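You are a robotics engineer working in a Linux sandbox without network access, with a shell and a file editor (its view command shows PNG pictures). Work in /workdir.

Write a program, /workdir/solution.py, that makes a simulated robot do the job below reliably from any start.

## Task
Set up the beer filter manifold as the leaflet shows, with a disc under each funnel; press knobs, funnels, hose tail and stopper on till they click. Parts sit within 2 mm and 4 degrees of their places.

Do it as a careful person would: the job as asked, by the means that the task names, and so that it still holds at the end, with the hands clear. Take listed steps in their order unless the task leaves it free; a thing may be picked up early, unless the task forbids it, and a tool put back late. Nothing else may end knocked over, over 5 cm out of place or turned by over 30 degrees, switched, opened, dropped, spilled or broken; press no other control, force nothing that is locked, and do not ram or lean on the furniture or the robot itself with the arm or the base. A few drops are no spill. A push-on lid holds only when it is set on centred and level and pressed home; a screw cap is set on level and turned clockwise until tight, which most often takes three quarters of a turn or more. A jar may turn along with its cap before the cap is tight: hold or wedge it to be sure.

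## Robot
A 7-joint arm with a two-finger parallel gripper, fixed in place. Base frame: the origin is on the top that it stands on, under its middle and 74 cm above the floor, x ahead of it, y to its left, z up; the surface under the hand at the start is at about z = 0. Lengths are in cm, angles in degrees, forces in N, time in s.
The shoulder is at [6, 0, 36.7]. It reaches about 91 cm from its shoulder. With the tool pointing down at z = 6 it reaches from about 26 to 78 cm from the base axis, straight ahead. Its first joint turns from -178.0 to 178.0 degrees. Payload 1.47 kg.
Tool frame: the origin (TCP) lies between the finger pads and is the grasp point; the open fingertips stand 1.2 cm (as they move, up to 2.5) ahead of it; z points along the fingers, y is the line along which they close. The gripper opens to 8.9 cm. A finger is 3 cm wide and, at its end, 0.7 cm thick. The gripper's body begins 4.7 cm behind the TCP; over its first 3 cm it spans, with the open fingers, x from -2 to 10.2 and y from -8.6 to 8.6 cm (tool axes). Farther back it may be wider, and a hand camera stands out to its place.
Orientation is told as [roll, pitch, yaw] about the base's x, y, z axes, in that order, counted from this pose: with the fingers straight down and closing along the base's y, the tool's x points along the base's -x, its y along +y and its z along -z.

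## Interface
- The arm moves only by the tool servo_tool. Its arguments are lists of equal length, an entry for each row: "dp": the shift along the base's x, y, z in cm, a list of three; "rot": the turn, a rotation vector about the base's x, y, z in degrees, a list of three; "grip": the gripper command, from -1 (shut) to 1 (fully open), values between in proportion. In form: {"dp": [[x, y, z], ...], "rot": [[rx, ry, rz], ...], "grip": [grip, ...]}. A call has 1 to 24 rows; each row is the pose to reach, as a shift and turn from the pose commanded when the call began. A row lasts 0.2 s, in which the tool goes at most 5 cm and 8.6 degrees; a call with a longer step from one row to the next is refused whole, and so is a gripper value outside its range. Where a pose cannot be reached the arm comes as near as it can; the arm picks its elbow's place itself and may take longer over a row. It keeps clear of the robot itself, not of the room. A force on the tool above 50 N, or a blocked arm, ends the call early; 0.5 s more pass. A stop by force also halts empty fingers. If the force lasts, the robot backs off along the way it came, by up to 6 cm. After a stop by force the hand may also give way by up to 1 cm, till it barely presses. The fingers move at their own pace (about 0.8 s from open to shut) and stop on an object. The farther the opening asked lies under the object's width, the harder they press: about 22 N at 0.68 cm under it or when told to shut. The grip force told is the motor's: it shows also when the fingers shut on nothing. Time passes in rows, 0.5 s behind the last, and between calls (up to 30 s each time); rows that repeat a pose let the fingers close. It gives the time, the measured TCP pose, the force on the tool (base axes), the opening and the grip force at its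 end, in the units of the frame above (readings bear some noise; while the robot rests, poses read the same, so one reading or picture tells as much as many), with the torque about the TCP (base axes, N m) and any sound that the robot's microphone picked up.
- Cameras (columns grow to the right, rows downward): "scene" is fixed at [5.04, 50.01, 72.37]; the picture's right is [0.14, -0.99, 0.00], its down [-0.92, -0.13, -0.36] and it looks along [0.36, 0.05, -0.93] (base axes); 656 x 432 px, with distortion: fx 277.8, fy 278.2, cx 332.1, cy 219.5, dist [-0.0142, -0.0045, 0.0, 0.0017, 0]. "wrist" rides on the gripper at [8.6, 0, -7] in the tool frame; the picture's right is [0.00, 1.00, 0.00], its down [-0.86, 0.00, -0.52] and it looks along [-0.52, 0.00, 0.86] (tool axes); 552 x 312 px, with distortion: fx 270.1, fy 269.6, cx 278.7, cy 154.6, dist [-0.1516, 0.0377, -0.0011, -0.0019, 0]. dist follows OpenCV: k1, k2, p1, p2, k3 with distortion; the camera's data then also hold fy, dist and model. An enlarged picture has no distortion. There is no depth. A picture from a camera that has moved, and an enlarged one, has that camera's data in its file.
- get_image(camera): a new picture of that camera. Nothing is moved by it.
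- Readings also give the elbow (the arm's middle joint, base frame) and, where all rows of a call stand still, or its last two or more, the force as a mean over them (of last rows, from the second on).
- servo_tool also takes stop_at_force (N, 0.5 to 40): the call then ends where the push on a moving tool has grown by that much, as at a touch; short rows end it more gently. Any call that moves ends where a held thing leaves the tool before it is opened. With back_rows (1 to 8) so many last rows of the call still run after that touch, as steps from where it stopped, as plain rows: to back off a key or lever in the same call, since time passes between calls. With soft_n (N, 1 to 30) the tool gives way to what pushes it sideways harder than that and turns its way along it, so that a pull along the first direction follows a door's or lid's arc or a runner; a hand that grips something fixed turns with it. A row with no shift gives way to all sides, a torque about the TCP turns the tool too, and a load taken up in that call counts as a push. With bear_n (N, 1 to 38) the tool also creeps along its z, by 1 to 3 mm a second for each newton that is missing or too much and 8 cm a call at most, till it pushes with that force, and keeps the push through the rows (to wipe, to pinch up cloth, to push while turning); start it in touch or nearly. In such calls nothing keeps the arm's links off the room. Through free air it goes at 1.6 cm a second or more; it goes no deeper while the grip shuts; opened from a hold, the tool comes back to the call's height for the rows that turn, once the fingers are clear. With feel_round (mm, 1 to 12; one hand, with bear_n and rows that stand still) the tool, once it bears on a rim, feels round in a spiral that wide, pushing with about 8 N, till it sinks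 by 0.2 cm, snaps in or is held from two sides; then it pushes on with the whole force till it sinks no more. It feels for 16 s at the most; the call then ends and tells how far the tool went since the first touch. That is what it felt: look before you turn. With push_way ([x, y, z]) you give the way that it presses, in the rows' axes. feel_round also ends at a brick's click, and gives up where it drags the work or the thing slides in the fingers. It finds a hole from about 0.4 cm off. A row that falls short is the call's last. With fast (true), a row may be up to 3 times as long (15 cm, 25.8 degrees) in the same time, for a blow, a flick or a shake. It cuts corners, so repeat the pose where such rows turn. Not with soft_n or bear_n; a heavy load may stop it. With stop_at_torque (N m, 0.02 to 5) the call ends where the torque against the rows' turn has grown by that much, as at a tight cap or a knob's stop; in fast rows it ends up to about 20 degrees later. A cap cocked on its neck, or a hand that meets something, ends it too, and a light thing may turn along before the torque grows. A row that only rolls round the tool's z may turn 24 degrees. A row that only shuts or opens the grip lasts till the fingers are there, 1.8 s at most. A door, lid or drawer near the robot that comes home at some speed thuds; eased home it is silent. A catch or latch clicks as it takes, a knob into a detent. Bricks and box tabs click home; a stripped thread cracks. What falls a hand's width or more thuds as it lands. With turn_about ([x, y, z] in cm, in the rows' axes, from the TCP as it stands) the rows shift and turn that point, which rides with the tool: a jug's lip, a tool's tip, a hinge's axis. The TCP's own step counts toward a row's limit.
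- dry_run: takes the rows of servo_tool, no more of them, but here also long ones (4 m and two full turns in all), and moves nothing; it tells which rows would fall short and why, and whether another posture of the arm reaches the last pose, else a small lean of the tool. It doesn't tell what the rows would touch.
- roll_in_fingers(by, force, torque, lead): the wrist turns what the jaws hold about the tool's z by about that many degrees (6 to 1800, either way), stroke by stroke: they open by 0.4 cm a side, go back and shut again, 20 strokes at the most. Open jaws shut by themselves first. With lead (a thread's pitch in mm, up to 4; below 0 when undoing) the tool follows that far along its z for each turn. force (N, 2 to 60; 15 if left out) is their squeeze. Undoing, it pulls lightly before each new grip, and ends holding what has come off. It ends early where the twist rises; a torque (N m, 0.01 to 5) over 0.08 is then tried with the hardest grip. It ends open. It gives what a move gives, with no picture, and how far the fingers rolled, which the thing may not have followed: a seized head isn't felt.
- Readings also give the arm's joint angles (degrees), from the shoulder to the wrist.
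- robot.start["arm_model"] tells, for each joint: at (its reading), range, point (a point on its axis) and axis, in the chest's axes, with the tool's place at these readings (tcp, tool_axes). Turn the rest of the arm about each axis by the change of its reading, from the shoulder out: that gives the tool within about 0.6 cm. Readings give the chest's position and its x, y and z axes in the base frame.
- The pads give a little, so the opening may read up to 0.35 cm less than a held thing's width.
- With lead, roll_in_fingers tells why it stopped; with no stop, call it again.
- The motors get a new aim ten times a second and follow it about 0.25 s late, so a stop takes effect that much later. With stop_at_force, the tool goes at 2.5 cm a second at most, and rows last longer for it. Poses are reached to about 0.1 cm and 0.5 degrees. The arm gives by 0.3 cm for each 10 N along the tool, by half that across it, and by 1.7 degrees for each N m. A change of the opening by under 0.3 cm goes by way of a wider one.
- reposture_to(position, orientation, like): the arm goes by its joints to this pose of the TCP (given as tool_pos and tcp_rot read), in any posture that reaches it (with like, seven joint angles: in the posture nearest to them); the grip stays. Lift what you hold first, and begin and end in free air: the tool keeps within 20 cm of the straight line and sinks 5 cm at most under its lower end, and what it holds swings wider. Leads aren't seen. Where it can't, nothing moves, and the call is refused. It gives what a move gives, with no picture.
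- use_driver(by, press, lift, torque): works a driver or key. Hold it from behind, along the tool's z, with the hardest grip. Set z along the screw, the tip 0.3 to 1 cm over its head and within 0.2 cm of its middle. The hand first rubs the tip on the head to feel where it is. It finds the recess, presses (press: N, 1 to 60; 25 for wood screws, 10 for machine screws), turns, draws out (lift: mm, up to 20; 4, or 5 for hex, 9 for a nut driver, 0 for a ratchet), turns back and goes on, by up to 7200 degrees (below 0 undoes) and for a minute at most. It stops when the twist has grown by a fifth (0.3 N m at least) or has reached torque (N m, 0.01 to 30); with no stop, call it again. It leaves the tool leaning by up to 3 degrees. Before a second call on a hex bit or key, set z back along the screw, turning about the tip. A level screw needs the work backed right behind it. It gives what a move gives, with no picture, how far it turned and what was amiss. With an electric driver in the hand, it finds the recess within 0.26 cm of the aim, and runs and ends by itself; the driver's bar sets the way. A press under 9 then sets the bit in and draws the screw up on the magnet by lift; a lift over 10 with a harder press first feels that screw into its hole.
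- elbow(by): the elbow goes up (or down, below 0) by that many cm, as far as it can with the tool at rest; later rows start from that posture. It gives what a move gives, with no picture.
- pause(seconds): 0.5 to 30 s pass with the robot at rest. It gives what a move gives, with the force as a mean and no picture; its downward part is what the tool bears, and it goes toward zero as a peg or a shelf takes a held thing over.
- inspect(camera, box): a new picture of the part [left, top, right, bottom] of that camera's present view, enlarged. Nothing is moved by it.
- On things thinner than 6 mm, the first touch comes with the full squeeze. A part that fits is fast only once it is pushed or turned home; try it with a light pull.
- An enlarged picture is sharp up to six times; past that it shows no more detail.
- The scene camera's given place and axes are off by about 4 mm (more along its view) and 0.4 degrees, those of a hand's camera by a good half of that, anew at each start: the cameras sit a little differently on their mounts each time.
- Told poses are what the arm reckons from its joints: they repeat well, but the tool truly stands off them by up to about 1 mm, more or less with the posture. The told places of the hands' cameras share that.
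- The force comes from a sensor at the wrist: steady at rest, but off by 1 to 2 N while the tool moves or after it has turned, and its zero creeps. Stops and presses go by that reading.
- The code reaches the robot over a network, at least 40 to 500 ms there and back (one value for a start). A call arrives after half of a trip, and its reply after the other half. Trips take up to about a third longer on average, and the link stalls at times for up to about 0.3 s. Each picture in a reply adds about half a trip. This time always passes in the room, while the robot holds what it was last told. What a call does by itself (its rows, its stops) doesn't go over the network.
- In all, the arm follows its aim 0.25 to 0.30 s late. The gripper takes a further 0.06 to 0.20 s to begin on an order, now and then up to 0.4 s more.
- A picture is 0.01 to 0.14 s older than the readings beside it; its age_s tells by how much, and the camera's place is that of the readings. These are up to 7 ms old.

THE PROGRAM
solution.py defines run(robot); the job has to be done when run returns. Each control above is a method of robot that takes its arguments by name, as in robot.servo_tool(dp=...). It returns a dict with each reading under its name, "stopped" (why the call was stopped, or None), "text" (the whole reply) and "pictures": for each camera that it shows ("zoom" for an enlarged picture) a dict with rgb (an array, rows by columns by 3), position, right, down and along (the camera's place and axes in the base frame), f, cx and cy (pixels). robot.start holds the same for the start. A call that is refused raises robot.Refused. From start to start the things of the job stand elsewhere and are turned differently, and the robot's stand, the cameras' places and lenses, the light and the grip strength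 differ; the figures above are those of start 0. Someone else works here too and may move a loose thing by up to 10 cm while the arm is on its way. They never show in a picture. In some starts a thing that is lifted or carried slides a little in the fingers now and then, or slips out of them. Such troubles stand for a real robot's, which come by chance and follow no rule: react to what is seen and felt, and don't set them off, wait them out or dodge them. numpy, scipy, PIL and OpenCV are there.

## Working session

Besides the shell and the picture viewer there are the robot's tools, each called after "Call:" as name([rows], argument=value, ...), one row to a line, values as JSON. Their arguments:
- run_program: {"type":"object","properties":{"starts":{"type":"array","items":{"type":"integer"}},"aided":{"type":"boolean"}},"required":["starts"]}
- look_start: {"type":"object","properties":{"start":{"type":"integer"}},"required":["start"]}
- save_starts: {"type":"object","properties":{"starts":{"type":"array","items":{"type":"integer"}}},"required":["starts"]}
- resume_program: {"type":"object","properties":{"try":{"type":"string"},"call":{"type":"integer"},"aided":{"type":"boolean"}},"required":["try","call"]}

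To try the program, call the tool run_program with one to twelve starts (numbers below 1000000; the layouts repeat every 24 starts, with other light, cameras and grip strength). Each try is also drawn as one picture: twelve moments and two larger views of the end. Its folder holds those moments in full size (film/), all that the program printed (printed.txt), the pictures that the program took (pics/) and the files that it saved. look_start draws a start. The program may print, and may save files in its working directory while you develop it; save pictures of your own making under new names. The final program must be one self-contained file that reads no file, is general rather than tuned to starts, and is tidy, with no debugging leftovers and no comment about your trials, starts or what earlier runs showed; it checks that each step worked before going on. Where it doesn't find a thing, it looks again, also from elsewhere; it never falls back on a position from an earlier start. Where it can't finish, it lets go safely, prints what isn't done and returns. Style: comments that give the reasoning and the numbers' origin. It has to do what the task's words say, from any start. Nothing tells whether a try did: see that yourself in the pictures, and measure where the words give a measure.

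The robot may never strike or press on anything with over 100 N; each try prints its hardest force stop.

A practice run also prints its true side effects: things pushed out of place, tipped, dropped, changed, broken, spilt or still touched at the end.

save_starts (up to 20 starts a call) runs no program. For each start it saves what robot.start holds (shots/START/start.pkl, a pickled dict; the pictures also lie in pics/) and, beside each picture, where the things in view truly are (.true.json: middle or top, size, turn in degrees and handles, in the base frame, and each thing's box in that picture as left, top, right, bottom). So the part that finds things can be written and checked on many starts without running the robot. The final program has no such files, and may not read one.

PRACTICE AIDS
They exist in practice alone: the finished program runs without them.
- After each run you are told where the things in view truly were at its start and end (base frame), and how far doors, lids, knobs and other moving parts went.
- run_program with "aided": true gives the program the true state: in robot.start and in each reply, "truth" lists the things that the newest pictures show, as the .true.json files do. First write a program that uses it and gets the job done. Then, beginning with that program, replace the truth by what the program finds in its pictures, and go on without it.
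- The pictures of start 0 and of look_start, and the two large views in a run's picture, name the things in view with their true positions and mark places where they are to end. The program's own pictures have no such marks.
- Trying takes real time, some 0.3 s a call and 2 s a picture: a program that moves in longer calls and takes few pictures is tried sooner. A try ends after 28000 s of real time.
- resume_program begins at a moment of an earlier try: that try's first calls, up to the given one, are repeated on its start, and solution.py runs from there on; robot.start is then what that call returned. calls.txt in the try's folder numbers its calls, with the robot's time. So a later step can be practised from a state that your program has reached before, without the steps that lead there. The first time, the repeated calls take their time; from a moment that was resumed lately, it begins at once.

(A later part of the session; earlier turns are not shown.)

```bash
cd /workdir && cat src/g_bench.py
```

```text
UNEXPLORED = box(Pose(), (-200, -200, 0), (200, 200, 31), 0)  # nothing on the table is taller than the leaflet


class Bench:
    """What is known of the table and the things on it, and the looks that keep it up to date."""

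    def __init__(self, arm, planner):
        self.arm, self.planner, self.stations, self.manifold = arm, planner, manifold_stations(), None
        self.fixtures, self.loose, self.doubted, self.table, self.is_calibrated = [UNEXPLORED], [], [], None, False

    def blocks(self, *but):
        blocks = ROBOT_STAND + POST + self.fixtures + [block for thing in self.loose if thing not in but for block in thing.blocks()]
        if self.manifold is not None:
            blocks += manifold_frame_blocks(self.manifold)
            blocks += [block for station in self.stations if station not in but for block in station.blocks(self.manifold)]
        return blocks

    def pieces(self):
        return [piece for station in self.stations for piece in station.pieces(Pose())]

    def missing(self, kind):
        """How many parts of the kind are neither on the manifold nor known to be on the table."""
        wanted = sum(taken is kind for station in self.stations for taken, _ in station.takes[station.filled:])
        return wanted - sum(thing.kind is kind for thing in self.loose)

    def go(self, pose, joints=None):
        self.planner.travel(pose, self.arm.kinematics.solve([pose])[0][0] if joints is None else joints, self.blocks())

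    def views_of(self, point, span, distance, headings, lean=15):
        """Pictures of the point and that much (cm) round it, from as near those headings as may be."""
        views = []
        for heading in headings:
            stance = self.planner.viewpoint(point, distance, heading, self.blocks(), lean)
            if stance is None:
                raise Setback("there is nowhere to look from")
            self.go(stance.arrival, stance.joints)
            views.append(self.arm.close_view(point, span))
        return views

    def sweep(self):
        """Pictures of all the table within reach, from an arc round the robot."""
        views, size = [], np.tile(self.arm.lens["rgb"].shape[1::-1], 2)
        for i, heading in enumerate(np.arange(-108, 109, 18) * (1 if self.arm.joints[0] < 0 else -1)):
            # The picture's wide side lies along the reach. Its inner half needs only every other stop.
            self.go(hand(SHOULDER + 40 * level(heading) + 45 * UP, heading + 90, 18))
            views += [self.arm.enlarged(size * [left, 0.045, left + 0.507, 0.552]) for left in (0.428, 0.138)[:2 - i % 2]]
        return views

    def survey(self):
        """Find everything afresh."""
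        chart = Chart(self.sweep())
        balance(self.arm.rig, chart.views)
        leaflet = find_leaflet(chart)
        manifold, score = fit(chart.views, self.pieces(), find_manifold(chart), (1, 1, FIXED), (FIXED, FIXED, 2), 0.8)
        if leaflet is None or score < LIKELY:
            raise Setback("the leaflet or the manifold did not show")
        if not self.is_calibrated:
            manifold = calibrate(self.arm.rig, chart.views, self.pieces(), manifold)
        self.manifold, self.table, self.fixtures, self.loose = manifold, find_table(chart), leaflet_blocks(leaflet), []
        self.fixtures += find_racks(chart, self.blocks())
        self.add_parts(chart)
        if not self.is_calibrated:
            # Close views from all sides tell the camera's mounting, which the fine work rests on.
            middle, outward = manifold.place + 8 * UP, bearing(manifold.place - SHOULDER)
            views = self.views_of(middle, 7, 16, outward + np.array([0, 90, -90, 180]), lean=0)
            views += self.views_of(middle, 9, 18, outward + np.array([90, -90]), lean=30)
            self.manifold = calibrate(self.arm.rig, views + chart.views, self.pieces(), manifold)
            self.is_calibrated = True

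    def add_parts(self, chart, near=None):
        # Those that are easiest to tell come first, and rule out their places for the others.
        for kind in (FUNNEL, LID, DISC, KNOB, TAIL, HEAD, STOPPER):
            if self.missing(kind) > 0:
                for thing in find_parts(chart, kind, self.missing(kind), self.table, self.blocks(), near, self.doubted):
                    self.loose.append(grounded(thing, thing.middle + 40 * UP, 0.6))
                    self.fixtures += self.loose[-1].stand()

    def look_round(self, point):
        """Bring the loose parts near the point up to date."""
        spot = np.array([point[0], point[1], 2.0])
        views = self.views_of(spot, 15, 38, bearing(spot - SHOULDER) + np.array([70, 0, -70]))
        screens = [(block, block.pose) for block in self.blocks() if block.opaque]
        for thing in [thing for thing in self.loose if apart(thing.middle, spot) < 12]:
            seen = refine(views, thing, 0.5, screens)
            if seen.score < SURE or not seen.is_like(thing, 0.7):
                self.loose.remove(thing)
        self.add_parts(Chart(views), spot)

    def close_look(self, thing):
        """The part as it shows from here, or None if it isn't where it was."""
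        view = self.arm.close_view(thing.middle, thing.kind.shape.bound + 1.2)
        guesses = [thing, scan(view.reduced(thing.middle, 12), thing.kind, thing.pose, 1.5)]
        seen = max((refine([view], guess) for guess in guesses), key=lambda other: other.score)
        return grounded(seen, view.camera.place, 0.35) if seen.score > LIKELY else None

    def locate(self, station, view):
        """Correct the manifold's place by what the view shows of the station; False if it isn't there."""
        held, about = self.arm.load_pieces(), station.seat(Pose()).place
        pose, score = max((fit([view], station.pieces(Pose()), self.manifold, (0.5, 0.5, FIXED), [FIXED] * 3, reach, about, held)
                           for reach in (0.3, 0.9)), key=lambda pair: pair[1])
        if score > LIKELY:
            self.manifold = pose
        return score > LIKELY

    def on_station(self, station, layer, views):
        """The station's part of that layer as the views show it, in its seat or on its rim, and whether it is seated."""
        kind, seat = station.takes[layer][0], station.seat(self.manifold, layer)
        screens, middle = station.pieces(self.manifold)[:layer + 1] + self.arm.load_pieces(), kind.middle(seat)
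        # It may be in, on top of the rim, or caught on one side. The seat's own rings would mislead a fit from one start.
        caught = [seat.shifted(UP * kind.entry / 2).turned(6 * level(a), middle) for a in range(0, 360, 60)]
        coarse = views[0].reduced(middle, 20)
        guesses = sorted((scan(coarse, kind, pose, 1.5, screens) for pose in [seat, seat.shifted(UP * kind.entry), *caught]),
                         key=lambda guess: -guess.score)
        fits = [fit(views, [(kind.shape, Pose())], pose, [0.5] * 3, [5] * 3, 0.25, kind.shape.middle, screens)
                for pose in [seat] + [guess.pose for guess in guesses[:4]]]
        things = [Thing(kind, pose, score * max(colour_match(view, kind, pose) for view in views)) for pose, score in fits]

        def is_seated(thing):
            # Caught on one side, a part tilts by 5 degrees or more. Its size tells its height only roughly,
            # so its place is read off at the seat's height.
            spot = views[0].at_height(views[0].pixels(thing.middle), middle[2])
            return thing.score > LIKELY and thing.tilt < 2.5 and abs(thing.middle[2] - middle[2]) < kind.entry / 2 and apart(spot, middle) < 0.35

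        best = max(things, key=lambda thing: thing.score + 0.06 * is_seated(thing))
        return best, is_seated(best)

    def is_ready(self, station, view):
        """Does the view show a socket's next seat free, and the part that it is on in its place?"""
        layer = station.filled
        return station.fitting is not SOCKET or (self.on_station(station, layer, [view])[0].score < SURE
                                                 and (layer == 0 or self.on_station(station, layer - 1, [view])[1]))

    def inspect(self, station, layer):
        """Go and look at the station's part of that layer from two sides, aslant, so that a tilt shows."""
        kind, seat = station.takes[layer][0], station.seat(self.manifold, layer)
        headings = bearing(self.arm.tool.axes[:, 1]) + np.array([90, 180])
        views = self.views_of(kind.middle(seat), kind.shape.bound + 1.5, 19 + kind.shape.height / 2, headings, lean=-10)
        return self.on_station(station, layer, views)

    def clear_ground(self, near, *but):
        """The spot within easy reach, and well in from the table's edge, that has most room round it."""
        spots = np.array([SHOULDER + r * level(a) for r in range(38, 58, 4) for a in range(-100, 101, 4)])
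        spots = spots[self.table.distance(spots) < -13]
        gaps = room([Pose(spot) for spot in spots], np.array([[0, 0, z, 0] for z in (1, 8, 16)], float), self.blocks(*but))
        return spots[np.argmax(np.minimum(gaps, 13) - 0.02 * np.linalg.norm(spots - near, axis=1))]
```

```bash
cd /workdir && cat src/h_job.py
```

```text
TOUCH = 4.0  # N: the force reading is off by up to 2 while the tool moves
PUSH = 9.0  # N: most clicks take less, and the pads begin to slip at 13
PRESS = 15.0  # N: for a stiff click, once the part is in its seat
STIFFNESS = 22.0  # N for each cm that the tool is sent on after it has touched
PATIENCE = 16  # steps in a row that may bring no part onto the manifold


class Job:
    """Takes the parts to the manifold one by one, in the leaflet's order, and checks each."""

    def __init__(self, robot):
        self.arm = Arm(robot)
        self.planner = Planner(self.arm)
        self.bench = Bench(self.arm, self.planner)
        # What needs a fresh look after a setback: spots on the table, stations, or everything.
        self.stale, self.unsure, self.lost = [], [], True

    def next_kind(self):
        return next((kind for kind in KINDS if any(station.wants() is kind for station in self.bench.stations)), None)

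    def work(self):
        self.arm.line(Pose([*self.arm.tool.place[:2], 42], self.arm.tool.axes), 4)
        most, idle = 0, 0
        while self.next_kind():
            if idle == PATIENCE:
                raise Setback(f"a {self.next_kind().name} could not be put on")
            try:
                self.step(self.next_kind())
            except Setback as setback:
                print(f"Looking again, as {setback}.")
                if isinstance(setback, Dropped):
                    self.stale.append(self.arm.tool.place)
                    self.arm.shift(5 * UP, 1.0)
            done = sum(station.filled for station in self.bench.stations)
            most, idle = (done, 0) if done > most else (most, idle + 1)

    def step(self, kind):
        """Clear up what the last step left in doubt, or else move the next part."""
        if self.arm.load:
            self.set_down(self.arm.load.kind.resting(self.bench.clear_ground(self.arm.tool.place), 0))
        elif self.lost:
            self.bench.survey()
            self.stale, self.lost = [], False
        elif self.unsure:
            self.examine(self.unsure.pop())
        else:
            self.move(self.find(kind))
        if self.next_kind() is None:
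            self.review()

    def move(self, thing):
        trip = self.approach(thing)
        self.take(trip)
        if trip.station:
            self.put_on(trip)
        else:
            self.set_down(trip.goal)

    def find(self, kind):
        """The next part of the kind. Toppled ones go first, as they need most room on the manifold."""
        bench = self.bench
        while self.stale:
            bench.look_round(self.stale.pop())
        if not any(thing.kind is kind for thing in bench.loose):
            bench.survey()
        things = [thing for thing in bench.loose if thing.kind is kind]
        if not things:
            self.unsure = [station for station in bench.stations if station.wants() is kind]
            raise Setback(f"no {kind.name} showed")
        return max(things, key=lambda thing: (thing.score > SURE, thing.tilt > 4, -apart(thing.middle, bench.manifold.place)))

    def plan(self, thing):
        """A trip to a seat or else, if the part is hemmed in or the wrong way up, to clear ground."""
        bench, kind = self.bench, thing.kind
        stations = sorted((station for station in bench.stations if station.wants() is kind),
                          key=lambda station: apart(station.seat(bench.manifold).place, thing.middle) > 3)
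        # The fingertips that hold a disc land on the head's rim, and it sinks the rest of the way between them.
        for short, station in itertools.product([1.7] if kind is DISC else [0, kind.entry / 2], stations):
            goal = station.seat(bench.manifold).shifted(short * UP)
            trip = self.planner.trip(thing, goal, station.blocks(bench.manifold), bench.blocks(thing, station))
            if trip:
                trip.station = station
                return trip
        spot = bench.clear_ground(thing.middle, thing)
        for tilt, swerve in itertools.product([tilt for tilt in kind.tilts if tilt < thing.tilt + 15], (0, 70, -70)):
            trip = self.planner.trip(thing, kind.resting(spot, tilt, bearing(SHOULDER - spot) + swerve), [], bench.blocks(thing))
            if trip:
                return trip
        bench.loose.remove(thing)
        bench.doubted.append(thing)
        self.stale.append(thing.middle)
        raise Setback(f"there is no way to grasp the {kind.name}")

    def approach(self, thing):
        """Bring the open fingers round the part, looking at it twice on the way. Returns its trip."""
        trip = self.plan(thing)
        self.arm.open_to(trip.grasp.width + ROOM)
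        self.bench.go(trip.pick.arrival, trip.pick.joints)
        try:
            for distance in (4.0, 0.0):
                self.close_in(trip, distance)
        except Setback:
            self.arm.line(trip.pick.arrival, 1.0)
            raise
        self.arm.trim(trip.pick.tool)
        return trip

    def close_in(self, trip, distance):
        """Correct the trip by a close look, and go on till the hand is that far from the grasp."""
        arm, bench, thing = self.arm, self.bench, trip.thing
        seen = bench.close_look(thing)
        bench.loose.remove(thing)
        if seen is None:
            bench.doubted.append(thing)
            self.stale.append(thing.middle)
            raise Setback(f"the {thing.kind.name} is not where it was")
        bench.loose.append(seen)
        if not seen.is_like(thing, 0.8):
            raise Setback(f"the {thing.kind.name} lies otherwise than it seemed")
        tool = trip.pick.tool.turned(swing(thing.pose.axis, seen.pose.axis), thing.middle).shifted(seen.middle - thing.middle)
        trip.thing, trip.pick.tool = seen, tool
        if not arm.can_reach(tool) or not arm.line(backed(tool, distance), 0.4, stop_at_force=TOUCH):
            self.planner.failed.append(tool)
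            self.stale.append(thing.middle)
            raise Setback(f"the hand did not get to the {thing.kind.name}")

    def take(self, trip):
        self.arm.open_to(0)
        if abs(self.arm.gap - trip.grasp.width) > 0.4:
            self.planner.failed.append(trip.pick.tool)
            self.stale.append(trip.thing.middle)
            self.let_go(trip.grasp.width + 1)
            raise Setback(f"the fingers did not close on the {trip.thing.kind.name}")
        self.bench.loose.remove(trip.thing)
        self.arm.load = trip.grasp
        # Straight up, as it may stand in a rack.
        self.arm.shift(6 * UP, 0.5)

    def let_go(self, width):
        self.arm.load = None
        self.arm.open_to(width + ROOM)
        self.arm.line(backed(self.arm.aim, 7), 1.0)

    def measure_load(self):
        """Learn from a picture how the part sits in the fingers."""
        arm, kind, pose = self.arm, self.arm.load.kind, self.arm.held()
        view = arm.close_view(kind.middle(pose), kind.shape.bound + 0.8).reduced(pose.place, 40)
        axes, sight = arm.tool.axes, view.camera.axes
        # Between flat pads it can only slide along them and turn about the line on which they close.
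        # The pads hide how wide a disc is, and so how far off; it is taken to slide along the fingers.
        spreads, plane, depths = ((FIXED, 0.1, 0.5), axes.T[1:], [0]) if kind is DISC else ((0.5, 0.1, 0.5), sight.T[:2], [0, 0.7])

        def fitted(guess):
            return fit([view], [(kind.shape, Pose())], guess, spreads, (1, 10, 1), 0.3, kind.shape.middle, axes=axes)

        fits = [fitted(pose)]
        if fits[0][1] < SURE + 0.15:
            coarse = view.reduced(pose.place, 14)
            guesses = [scan(coarse, kind, pose.turned(tilt * axes[:, 1], kind.middle(pose)).shifted(far * sight[:, 2]), 1.5, plane=plane)
                       for tilt in range(-24, 25, 8) for far in depths]
            fits += [fitted(guess.pose) for guess in sorted(guesses, key=lambda guess: -guess.score)[:4]]
        best, score = max(fits, key=lambda pair: pair[1])
        if score > LIKELY:
            arm.load.tool = best.inverse() @ arm.tool

    def tool_for(self, goal):
        """The tool's pose, turned as little as may be, that puts the held part at the goal."""
        part = self.arm.held()
        return self.arm.tool.turned(swing(part.axis, goal.axis), part.place).shifted(goal.place - part.place)

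    def set_down(self, goal):
        """Lower the held part onto the table till it touches."""
        arm, bench, grasp = self.arm, self.bench, self.arm.load
        self.measure_load()
        stances = (self.planner.stance(goal.shifted(up * UP), grasp, bench.blocks(), False) for up in (0, 0.5, 1.5))
        stance = next(filter(None, stances), None)
        if stance is None:
            raise Setback(f"there is no way to set the {grasp.kind.name} down")
        bench.go(stance.arrival, stance.joints)
        if arm.line(stance.tool.shifted(1.5 * UP), 0.4, stop_at_force=TOUCH):
            arm.shift(-3.5 * UP, 0.15, stop_at_force=TOUCH)
        bench.loose.append(Thing(grasp.kind, arm.held().shifted(-UP * grasp.kind.lowest(arm.held())), 1.0))
        self.let_go(grasp.width)

    def put_on(self, trip):
        arm, bench, station, kind = self.arm, self.bench, trip.station, trip.thing.kind
        self.unsure.append(station)
        for _ in range(3):
            self.sight(trip)
            seat = station.seat(bench.manifold)
            bench.go(trip.place.arrival.shifted((seat.place - trip.goal.place) * [1, 1, 0]), trip.place.joints)
            self.measure_load()
            if self.insert(seat):
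                self.let_go(trip.grasp.width)
                if kind is DISC:
                    self.square_up(station)
                view = arm.close_view(kind.middle(seat), kind.shape.bound + 0.8)
                if not self.accept(station, bench.on_station(station, station.filled, [view])[1]):
                    raise Setback(f"the {kind.name} is not home")
                return
            arm.shift(UP * (seat.place[2] + kind.entry + HOVER - arm.held().place[2]), 0.5)
        self.planner.failed.append(trip.place.tool)
        raise Setback(f"the {kind.name} did not go into its seat")

    def sight(self, trip):
        """Measure where the seat is, with the hand turned as it will be there, so that the arm's errors cancel."""
        bench, tool = self.bench, trip.place.tool
        heading = bearing(tool.axes[:, 1]) + 90
        lean = max(np.degrees(np.arctan2(tool.axis @ level(heading), -tool.axis[2])), -15)
        rim = trip.station.seat(bench.manifold).place + trip.thing.kind.entry * UP
        distance = np.linalg.norm(self.arm.camera(tool).place - trip.goal.place) + HOVER
        views = (bench.views_of(rim, 3.2, distance, [heading + swerve], lean)[0] for swerve in (0, 90))
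        if not any(bench.locate(trip.station, view) and bench.is_ready(trip.station, view) for view in views):
            self.lost = True
            raise Setback(f"the {trip.station.name} is not as it was left")

    def insert(self, seat):
        """Lower the held part into its seat and push it home. False if it stays on the rim."""
        arm, kind = self.arm, self.arm.load.kind
        # What meets the seat first is the part's foot or, round a disc, the fingertips.
        lead = max(arm.held().place[2] - arm.lowest(), 0) if kind is DISC else 0
        gate = self.tool_for(seat.shifted(UP * (kind.entry + lead + 0.35)))
        if not arm.can_reach(self.tool_for(seat)) or not arm.line(gate, 0.4, stop_at_force=TOUCH):
            return False
        arm.trim(gate)
        arm.sounds.clear()

        def push(force):
            arm.shift(UP * (seat.place[2] - force / STIFFNESS - 0.15 - arm.held().place[2]), 0.15, stop_at_force=force)
            if kind is DISC:
                return arm.held().place[2] < seat.place[2] + 0.22 or arm.lowest() < seat.place[2] + kind.entry + 0.15
            return arm.has_clicked() or arm.held().place[2] < seat.place[2] + max(kind.entry - 0.45, 0.25)

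        force = TOUCH if kind is DISC else PUSH
        if not push(force):
            # The chamfers catch only about 0.12 cm, which is no more than the arm's own error at times.
            arm.feel_round(min(force, 7.0))
            if not push(force):
                return False
        if kind.clicks and not arm.has_clicked():
            push(PRESS)
        return True

    def accept(self, station, is_seated):
        """Count the station's next part as on if it is seated and, where it must, has clicked."""
        is_home = is_seated and (self.arm.has_clicked() or not station.wants().clicks)
        if is_home:
            station.filled += 1
            self.unsure = [other for other in self.unsure if other is not station]
            self.arm.sounds.clear()
        return is_home

    def examine(self, station):
        """Find out what a setback has left on the station, and put it right."""
        bench, kind, layer = self.bench, station.wants(), station.filled
        seat, (seen, is_seated) = station.seat(bench.manifold), bench.inspect(station, layer)
        bench.loose = [thing for thing in bench.loose if not thing.is_like(seen, 1.5)]
        if seen.score < LIKELY:
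            self.stale.append(seat.place)
            if layer and not bench.inspect(station, layer - 1)[1]:
                station.filled -= 1
                self.unsure.append(station)
            return
        if self.accept(station, is_seated):
            return
        if kind is DISC:  # too little of it stands over the rim for the pads to take it again
            self.unsure.append(station)
            self.square_up(station)
            return
        if apart(seen.pose.place, seat.place) < 0.4:
            self.unsure.append(station)
            self.press(station)
            seen, is_seated = bench.inspect(self.unsure.pop(), layer)
        if not self.accept(station, is_seated):
            bench.loose.append(seen)
            self.move(seen)

    def square_up(self, station):
        """Nudge a disc into its recess from four sides, as it may have come to rest with one edge on the rim."""
        arm, point = self.arm, station.seat(self.bench.manifold).place + UP * (DISC.entry + 0.17)
        wide, snug = 7.6, 4.4
        tools = [touching(point, 0, snug).turned(UP * a, point) for a in range(0, 360, 10)]
        for _ in range(2):
            stance = self.planner.best([[tool, tool.shifted(3 * UP)] for tool in tools], np.vstack([hand_balls(wide), hand_balls(snug)]),
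                                       self.bench.blocks(station), 0.0)
            if stance is None:
                return
            arm.open_to(wide)
            self.bench.go(stance.arrival, stance.joints)
            for gap in (6.0, snug):
                # The fingertips swing down as they close.
                if not arm.line(stance.tool.shifted(UP * (fingertip(gap) - fingertip(snug))), 0.4, stop_at_force=TOUCH):
                    break
                arm.open_to(gap)
            else:
                # Each pad in turn goes as far as would put the disc against the recess's other wall.
                for side in (1, -1):
                    arm.trim(stance.tool.shifted(side * (snug / 2 - 1.92) * stance.tool.axes[:, 1]))
            self.let_go(arm.gap)
            tools = [tool for tool in tools if abs(tool.axes[:, 1] @ stance.tool.axes[:, 1]) < 0.4]

    def press(self, station):
        """Press on the part's top with the fingertips; on a funnel, with one on either side of its rim."""
        arm, kind = self.arm, station.wants()
        gap, force = 4.6 if kind is FUNNEL else 0.4, PRESS if kind.clicks else TOUCH
        stances = (self.planner.stance(station.seat(self.bench.manifold), Grasp(kind, touching(UP * kind.shape.height, lean, gap), gap),
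                                       self.bench.blocks(station), False) for lean in LEANS[:7])
        stance = next(filter(None, stances), None)
        if stance:
            arm.open_to(gap)
            self.bench.go(stance.arrival, stance.joints)
            arm.line(stance.tool.shifted(-0.3 * UP), 0.3, stop_at_force=TOUCH)
            arm.shift(-UP * (force / STIFFNESS + 0.4), 0.06, stop_at_force=force)
            arm.shift(5 * UP, 1.0)

    def review(self):
        """Look once more at the lids, the only parts that are still loose."""
        for station in [station for station in self.bench.stations if station.takes[-1][0] is LID]:
            if not self.bench.inspect(station, station.filled - 1)[1]:
                station.filled -= 1
                self.unsure.append(station)

    def finish(self):
        """Put down whatever is held, and leave the hand open and well above the work."""
        with contextlib.suppress(Setback):
            if self.arm.load:
                self.step(self.arm.load.kind)
        with contextlib.suppress(Setback):
            self.arm.shift(8 * UP, 1.0, stop_at_force=TOUCH)
            if not self.arm.load:
                self.arm.open_to(WIDEST)


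def run(robot):
    job = Job(robot)
    try:
        job.work()
    except Setback as setback:
        print(f"Stopped, as {setback}.")
    job.finish()
    for station in job.bench.stations:
        for kind, _ in station.takes[station.filled:]:
            print(f"Not done: the {kind.name} on the {station.name}.")
```

```bash
cd /workdir && cat dev/hooks.py dev/build.sh dev/x9.py dev/rec.py dev/sub.py dev/brief.py; ls runs | tail -30
```

```text
# ---------------------------------------------------------------- development hooks (not part of the final file)
import time as _time, traceback as _tb, pickle as _pk, os as _os
_log = open("log.txt", "w"); _T0 = _time.time(); _S = {"t": 0, "n": 0}; _print = print
def LOG(*a):
    _log.write("[%4.0f %4.0fs #%d] " % (_time.time() - _T0, _S["t"], _S["n"]) + " ".join(str(np.round(x, 2).tolist()) if isinstance(x, (np.ndarray, float, np.floating)) else str(x) for x in a) + "\n"); _log.flush()
def print(*a):
    LOG("PRINT", *a); _print(*a)
def _wrap(cls, name):
    def deco(f):
        old = getattr(cls, name)
        setattr(cls, name, lambda self, *a, **k: f(old, self, *a, **k))
    return deco
_VIEWS = []
def _mark(view, pieces, name, screens=()):
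    im = np.ascontiguousarray(np.clip(view.picture["rgb"][..., ::-1] * 1.3, 0, 255).astype(np.uint8))
    for p in Outline(view, pieces, screens).pixels: cv2.circle(im, tuple((p * 16).astype(int).tolist()), 14, (0, 255, 0), -1, cv2.LINE_AA, 4)
    cv2.imwrite("m%03d_%s.jpg" % (_S["n"], name.replace(" ", "")), im)
@_wrap(Arm, "note")
def _(old, self, r):
    _S["t"] = r.get("t", _S["t"]); _S["n"] += _S.get("on", 0); _S["on"] = 1
    heard = re.findall(r"heard:.*", r["text"])
    if heard and heard != ["heard: snap"]: LOG("   ", heard)
    if r.get("stopped") and "as much as was asked" not in r["stopped"]: LOG("    STOPPED", r["stopped"], r.get("tool_pos"), r.get("contact_force"), r.get("finger_gap"))
    if "would fall short" in r["text"]: LOG("    DRY", r["text"][:400])
    _S["truth"] = r.get("truth") or _S.get("truth")
    return old(self, r)
@_wrap(Arm, "enlarged")
def _(old, self, c):
    v = old(self, c); _VIEWS[:] = [v]; return v
@_wrap(Bench, "survey")
def _(old, self):
    LOG("survey"); old(self)
    LOG("  manifold", self.manifold.place, bearing(self.manifold.axes[:, 0]), "rig", self.arm.rig.error.place, turn_vector(self.arm.rig.error.axes), "racks", len(self.fixtures))
    LOG("  found", " ".join("%s%s:%.2f%s" % (t.kind.name[-4:], t.pose.place.round(1).tolist(), t.score, "t%d" % t.tilt if t.tilt > 3 else "") for t in self.loose))
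@_wrap(Bench, "look_round")
def _(old, self, p):
    before = list(self.loose); old(self, p)
    LOG("look_round", p, "gone", [(t.kind.name, t.middle.round(1).tolist()) for t in before if t not in self.loose], "new", [(t.kind.name, t.middle.round(1).tolist(), round(t.tilt), round(t.score, 2)) for t in self.loose if t not in before])
@_wrap(Bench, "close_look")
def _(old, self, t):
    r = old(self, t)
    LOG("  look", *(["none"] if r is None else [r.score, "d", r.middle - t.middle, "tilt", r.tilt, "low", r.kind.lowest(r.pose), "along%", _S["along"]]))
    _mark(_VIEWS[0], [(t.kind.shape, (r or t).pose)], "look" + t.kind.name[-4:]); return r
@_wrap(Bench, "locate")
def _(old, self, st, v):
    a = self.manifold; r = old(self, st, v); held = [(self.arm.load.kind.shape, self.arm.held())] if self.arm.load else []
    LOG("  seat", r, match([v], st.pieces(self.manifold), held), "d", (self.manifold.place - a.place)[:2]); _mark(v, st.pieces(self.manifold), "seat", held); return r
@_wrap(Job, "plan")
def _(old, self, t):
    r = old(self, t); g = r.grasp; tip = g.tool.apply([0, 0, fingertip(g.width)])
    LOG("PLAN", t.kind.name, t.pose.place, "t%d" % t.tilt, "->", r.station.name if r.station else r.goal.place, "a%.0f w%.1f" % (angle(g.tool.axis, -UP) * np.sign(g.tool.axis[0]), g.width), "tip", tip[[0, 2]], "gaps", r.pick.gap, r.place.gap); return r
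@_wrap(Job, "take")
def _(old, self, trip):
    e = self.arm.tool.place - trip.pick.tool.place; old(self, trip); LOG("  took err", e, "gap", self.arm.gap, "F", self.arm.force)
@_wrap(Job, "measure_load")
def _(old, self):
    k, a = self.arm.load.kind, self.arm.held(); old(self); b = self.arm.held(); ax = self.arm.tool.axes
    LOG("  load", match([_VIEWS[0].reduced(a.place, 40)], [(k.shape, b)]), "d", (k.middle(b) - k.middle(a)) @ ax, "turn", swing(a.axis, b.axis) @ ax); _mark(_VIEWS[0], [(k.shape, b)], "load" + k.name[-4:])
@_wrap(Job, "insert")
def _(old, self, seat, *a, **k):
    r = old(self, seat, *a, **k); LOG("  insert", r, (self.arm.held().place - seat.place) @ self.arm.tool.axes, "F", self.arm.force @ self.arm.tool.axes, self.arm.sounds); return r
@_wrap(Job, "press")
def _(old, self, *a):
    r = old(self, *a); LOG("  PRESSED", self.arm.sounds); return r
@_wrap(Bench, "on_station")
def _(old, self, st, layer, views):
    t, ok = old(self, st, layer, views); kind, mid, v = t.kind, t.kind.middle(st.seat(self.manifold, layer)), views[0]
    what = "check" if not self.arm.load else "free" if layer == st.filled else "below"
    LOG("  " + what, kind.name, ok, t.score, "dz", t.middle[2] - mid[2], "off", apart(v.at_height(v.pixels(t.middle), mid[2]), mid), "tilt", t.tilt, "views", len(views))
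    if what != "free": _mark(v, [(kind.shape, t.pose)], what + kind.name[-4:], st.pieces(self.manifold)[:layer + 1])
    return t, ok
@_wrap(Job, "square_up")
def _(old, self, *a):
    r = old(self, *a); LOG("  SQUARED"); return r
@_wrap(Arm, "feel_round")
def _(old, self, f):
    a = self.held().place; old(self, f); LOG("  FEEL", (self.held().place - a) @ self.tool.axes)
@_wrap(Arm, "run")
def _(old, self, control, *a, **k):
    t = self.tool; r = old(self, control, *a, **k)
    if control == "pause" and np.linalg.norm(t.place - self.tool.place) > 0.3: LOG("    settled", self.tool.place - t.place)
    return r
_grounded = grounded
def grounded(thing, eye, within):
    r = _grounded(thing, eye, within); ray = thing.middle - eye; _S["along"] = 100 * ((thing.middle - r.middle) @ ray) / (ray @ ray); return r
def _consts():
    g = globals(); c = {n: v for n, v in g.items() if isinstance(v, (Kind, Shape, Block)) or (isinstance(v, type) and v.__module__ == __name__)}
    c.update({"shape" + k.name: k.shape for k in KINDS}); c.update({"stand%d" % i: b for i, b in enumerate(ROBOT_STAND)}); return c
def _dump(job):
    ids = {id(v): n for n, v in _consts().items()}; ids[id(job.arm.robot)] = "robot"
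    class P(_pk.Pickler):
        def persistent_id(self, o): return ids.get(id(o))
        def reducer_override(self, o): return (object.__new__, (type(o),), o.__dict__) if type(o).__module__ == __name__ and not isinstance(o, type) else NotImplemented
    with open("state%03d.pkl" % _S["n"], "wb") as f: P(f).dump(job)
def _restore(robot, path):
    c = _consts(); c["robot"] = robot
    class U(_pk.Unpickler):
        def persistent_load(self, n): return c[n]
    job = U(open(path, "rb")).load(); _S["n"], _S["on"] = int(path[-7:-4]), 0; job.arm.note(robot.start); return job
@_wrap(Job, "step")
def _(old, self, *a):
    _dump(self); return old(self, *a)
_run = run
def run(robot):
    if "wrist" not in robot.start["pictures"]: robot.start["pictures"]["wrist"] = robot.get_image(camera="wrist")["pictures"]["wrist"]
    try: globals().get("experiment", _run)(robot)
    except Exception: LOG(_tb.format_exc()); raise
    LOG("END")
#!/bin/bash
# usage: build.sh [final]
cd /workdir; python - "$@" <<'PY'
import glob,sys
parts=[open(f).read().strip('\n') for f in sorted(glob.glob('src/*.py'))]
s='\n\n\n'.join(parts)+'\n'
if 'final' not in sys.argv: s+=open('dev/hooks.py').read()
for extra in sys.argv[1:]:
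    if extra.endswith('.py'): s+=open(extra).read()
open('solution.py','w').write(s); compile(s,'solution.py','exec'); print(len(s.splitlines()),'lines')
PY
# forced drops: the fingers open once for each kind while it is carried
_rng = np.random.default_rng(int(_time.time() * 1000) % 2 ** 31); _todo = {k.name: 1 for k in KINDS}; _watch = []
@_wrap(Planner, "travel")
def _(old, self, goal, joints, blocks):
    arm = self.arm
    if arm.load and _todo[arm.load.kind.name] and apart(goal.place, arm.tool.place) > 12 and _rng.random() < 0.7:
        _todo[arm.load.kind.name] = 0; _S["drop"] = arm.tool.place + _rng.uniform(0.15, 0.9) * (goal.place - arm.tool.place); _S["from"] = arm.tool.place; _S["goal"] = goal.place
    return old(self, goal, joints, blocks)
@_wrap(Arm, "by_joints")
def _(old, self, joints, pose):
    if _S.get("drop") is not None and self.load:
        want = apart(_S["drop"], _S["from"])
        js = np.linspace(self.joints, joints, 60); poses = self.kinematics.poses(js)
        far = [apart(p.place, _S["from"]) for p in poses]
        if far[-1] >= want:
            i = max(int(np.argmax(np.array(far) >= want)), 1); _S["drop"] = None; kind = self.load.kind
            old(self, js[i], poses[i]); way = unit(poses[-1].place - poses[0].place) * [1, 1, 0]
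            self.note(self.robot.servo_tool(dp=[(way * k * 1.5).tolist() for k in (1, 2)], rot=[[0, 0, 0]] * 2, grip=[min(2 * (self.gap + 2) / WIDEST - 1, 1)] * 2))
            self.aim = self.tool; LOG("DROP", kind.name, "at", self.tool.place)
            self.note(self.robot.pause(seconds=4)); self.note(self.robot.get_image(camera="scene"))
            LOG("  TRUE", [(t["centre"], t["tilt"]) for t in _S["truth"] or [] if kind.name.split()[-1] == t["name"].split()[-1]])
            self.open_to(0)
    return old(self, joints, pose)
"""recorded views of a run, by call number, with the Job state of that step"""
import sys,glob,re,pickle,os
sys.path.insert(0,'/workdir/dev'); from ld import load
for _f in sorted(glob.glob('/workdir/src/[a-h]*.py')): exec(compile(open(_f).read(),_f,'exec'))
def toldof(p): return Pose(p['position'],np.array([p[k] for k in ('right','down','along')]).T)
def picture(run,call):
    calls=[int(l.split()[0]) for l in open(run+'/calls.txt') if l.strip().endswith('inspect')]
    files=sorted(glob.glob(run+'/pics/*_zoom.png'),key=lambda f:int(os.path.basename(f).split('_')[0]))
    return load(files[calls.index(call)-len(calls)])
def state(run,call):
    f=max((f for f in glob.glob(run+'/state*.pkl') if int(re.findall(r'\d+',f)[-1])<call),key=lambda f:int(re.findall(r'\d+',f)[-1]))
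    g=globals(); c={n:v for n,v in g.items() if isinstance(v,(Kind,Shape,Block)) or isinstance(v,type)}
    c.update({"shape"+k.name:k.shape for k in KINDS}); c.update({"stand%d"%i:b for i,b in enumerate(ROBOT_STAND)}); c['robot']=None
    class U(pickle.Unpickler):
        def persistent_load(self,n): return c[n]
    return U(open(f,'rb')).load()
def view_at(run,call,gap):
    job=state(run,call); p=picture(run,call); told=toldof(p); tool=told@job.arm.mount.inverse()
    job.arm.tool,job.arm.gap=tool,gap
    return job,View(p,told,job.arm.rig,finger_screens(tool,gap))
def lines(run,pat):
    return [(int(re.search(r'#(\d+)',l).group(1)),l.strip()) for l in open(run+'/log.txt') if re.search(pat,l)]
def marked(view,pieces,screens=(),text=''):
    im=np.ascontiguousarray(np.clip(view.picture["rgb"][...,::-1]*1.15,0,255).astype(np.uint8))
    for p in Outline(view,pieces,screens).pixels: cv2.circle(im,tuple((p*16).astype(int).tolist()),14,(0,255,0),-1,cv2.LINE_AA,4)
    cv2.putText(im,text,(4,300),0,0.55,(0,0,255),2); return im
def grid_sheet(ims,cols,out='/tmp/a.png',k=1.0):
    ims=[cv2.resize(i,(int(552*k),int(312*k)),interpolation=cv2.INTER_AREA) for i in ims]; ims=ims+[ims[0]*0]*(-len(ims)%cols)
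    cv2.imwrite(out,np.vstack([np.hstack(ims[i:i+cols]) for i in range(0,len(ims),cols)]))
def sub(f,*pairs):
    f='/workdir/src/'+f if '/' not in f else f
    s=open(f).read()
    for a,b in pairs:
        assert s.count(a)==1,(f,a,s.count(a)); s=s.replace(a,b)
    open(f,'w').write(s)
"""Show only the lines of a log that are out of the ordinary, with the PLAN line they belong to."""
import sys,re,ast
def nums(s): return [float(x) for x in re.findall(r'-?\d+\.?\d*',s)]
for d in sys.argv[1:]:
    print('=====',d); plan=None; shown=True
    for l in open(f'{d}/log.txt'):
        l=l.rstrip(); m=re.match(r'\[\s*(\d+)\s+(\d+)s #(\d+)\] (.*)',l)
        if not m: print(l[:200]); continue
        n,b=m.group(3),m.group(4).strip(); odd=True
        if b.startswith('PLAN'):
            plan=f'#{n} {b}'; shown=False; v=nums(b.split('gaps')[1])
            odd=not re.search(r' t0 -> .*(valve|port|socket) a-?(0|6|13) ',b) or min(v)<0.15
            if odd: print(plan[:200]); shown=True
            continue
        if b.startswith('look ') and 'none' not in b: v=nums(b); odd=v[0]<0.55 or max(map(abs,v[1:4]))>0.3 or (abs(v[5])>0.01 and abs(v[5]-1.8)>0.01 and abs(v[5]-1)>.01)
        elif b.startswith('took'): v=nums(b); odd=max(map(abs,v[:3]))>0.15
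        elif b.startswith('seat'): v=nums(b); odd='False' in b or v[0]<0.48 or max(map(abs,v[1:3]))>0.2
        elif b.startswith('load'): v=nums(b); odd=v[0]<0.55 or max(map(abs,v[1:4]))>0.3 or max(map(abs,v[4:7]))>3
        elif b.startswith('insert'): v=nums(b); odd='False' in b or abs(v[2]+1.25*('disc' in plan))>0.22
        elif b.startswith(('check','below')): v=nums(b); odd='False' in b or v[0]<0.55 or v[2]>0.22 or v[3]>1.6 or abs(v[1])>(0.08 if 'disc' in b else 0.25)
        elif b.startswith('free'): v=nums(b); odd=v[0]>0.35
        elif b.startswith(('survey','manifold','settled')) or 'it sank and bears' in b: odd=False
        elif b.startswith('found'): odd=True; b=' '.join(x for x in re.findall(r'\w+\[[^]]*\]:\S+',b) if float(x.split(':')[1][:4])<0.62 or 't' in x.split(':')[1]); b='found %d; weak: '%len(re.findall(r'\]:',l))+b
        if odd:
            if not shown and plan: print(plan[:200]); shown=True
            print(f'   #{n}',b[:230], f'({m.group(1)}s)' if b=='END' else '')
015_start0
016_start2
016_start3
016_start6
016_start7
017_start6
018_start6
019_start6
020_start6
021_start1
021_start4
021_start5
021_start8
022_start4
023_start10
023_start11
023_start29
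023_start9
024_start10
025_start10
026_start10
027_start10
028_start10
029_start10
030_start10
031_start10
032_start24
032_start25
032_start26
032_start27
```

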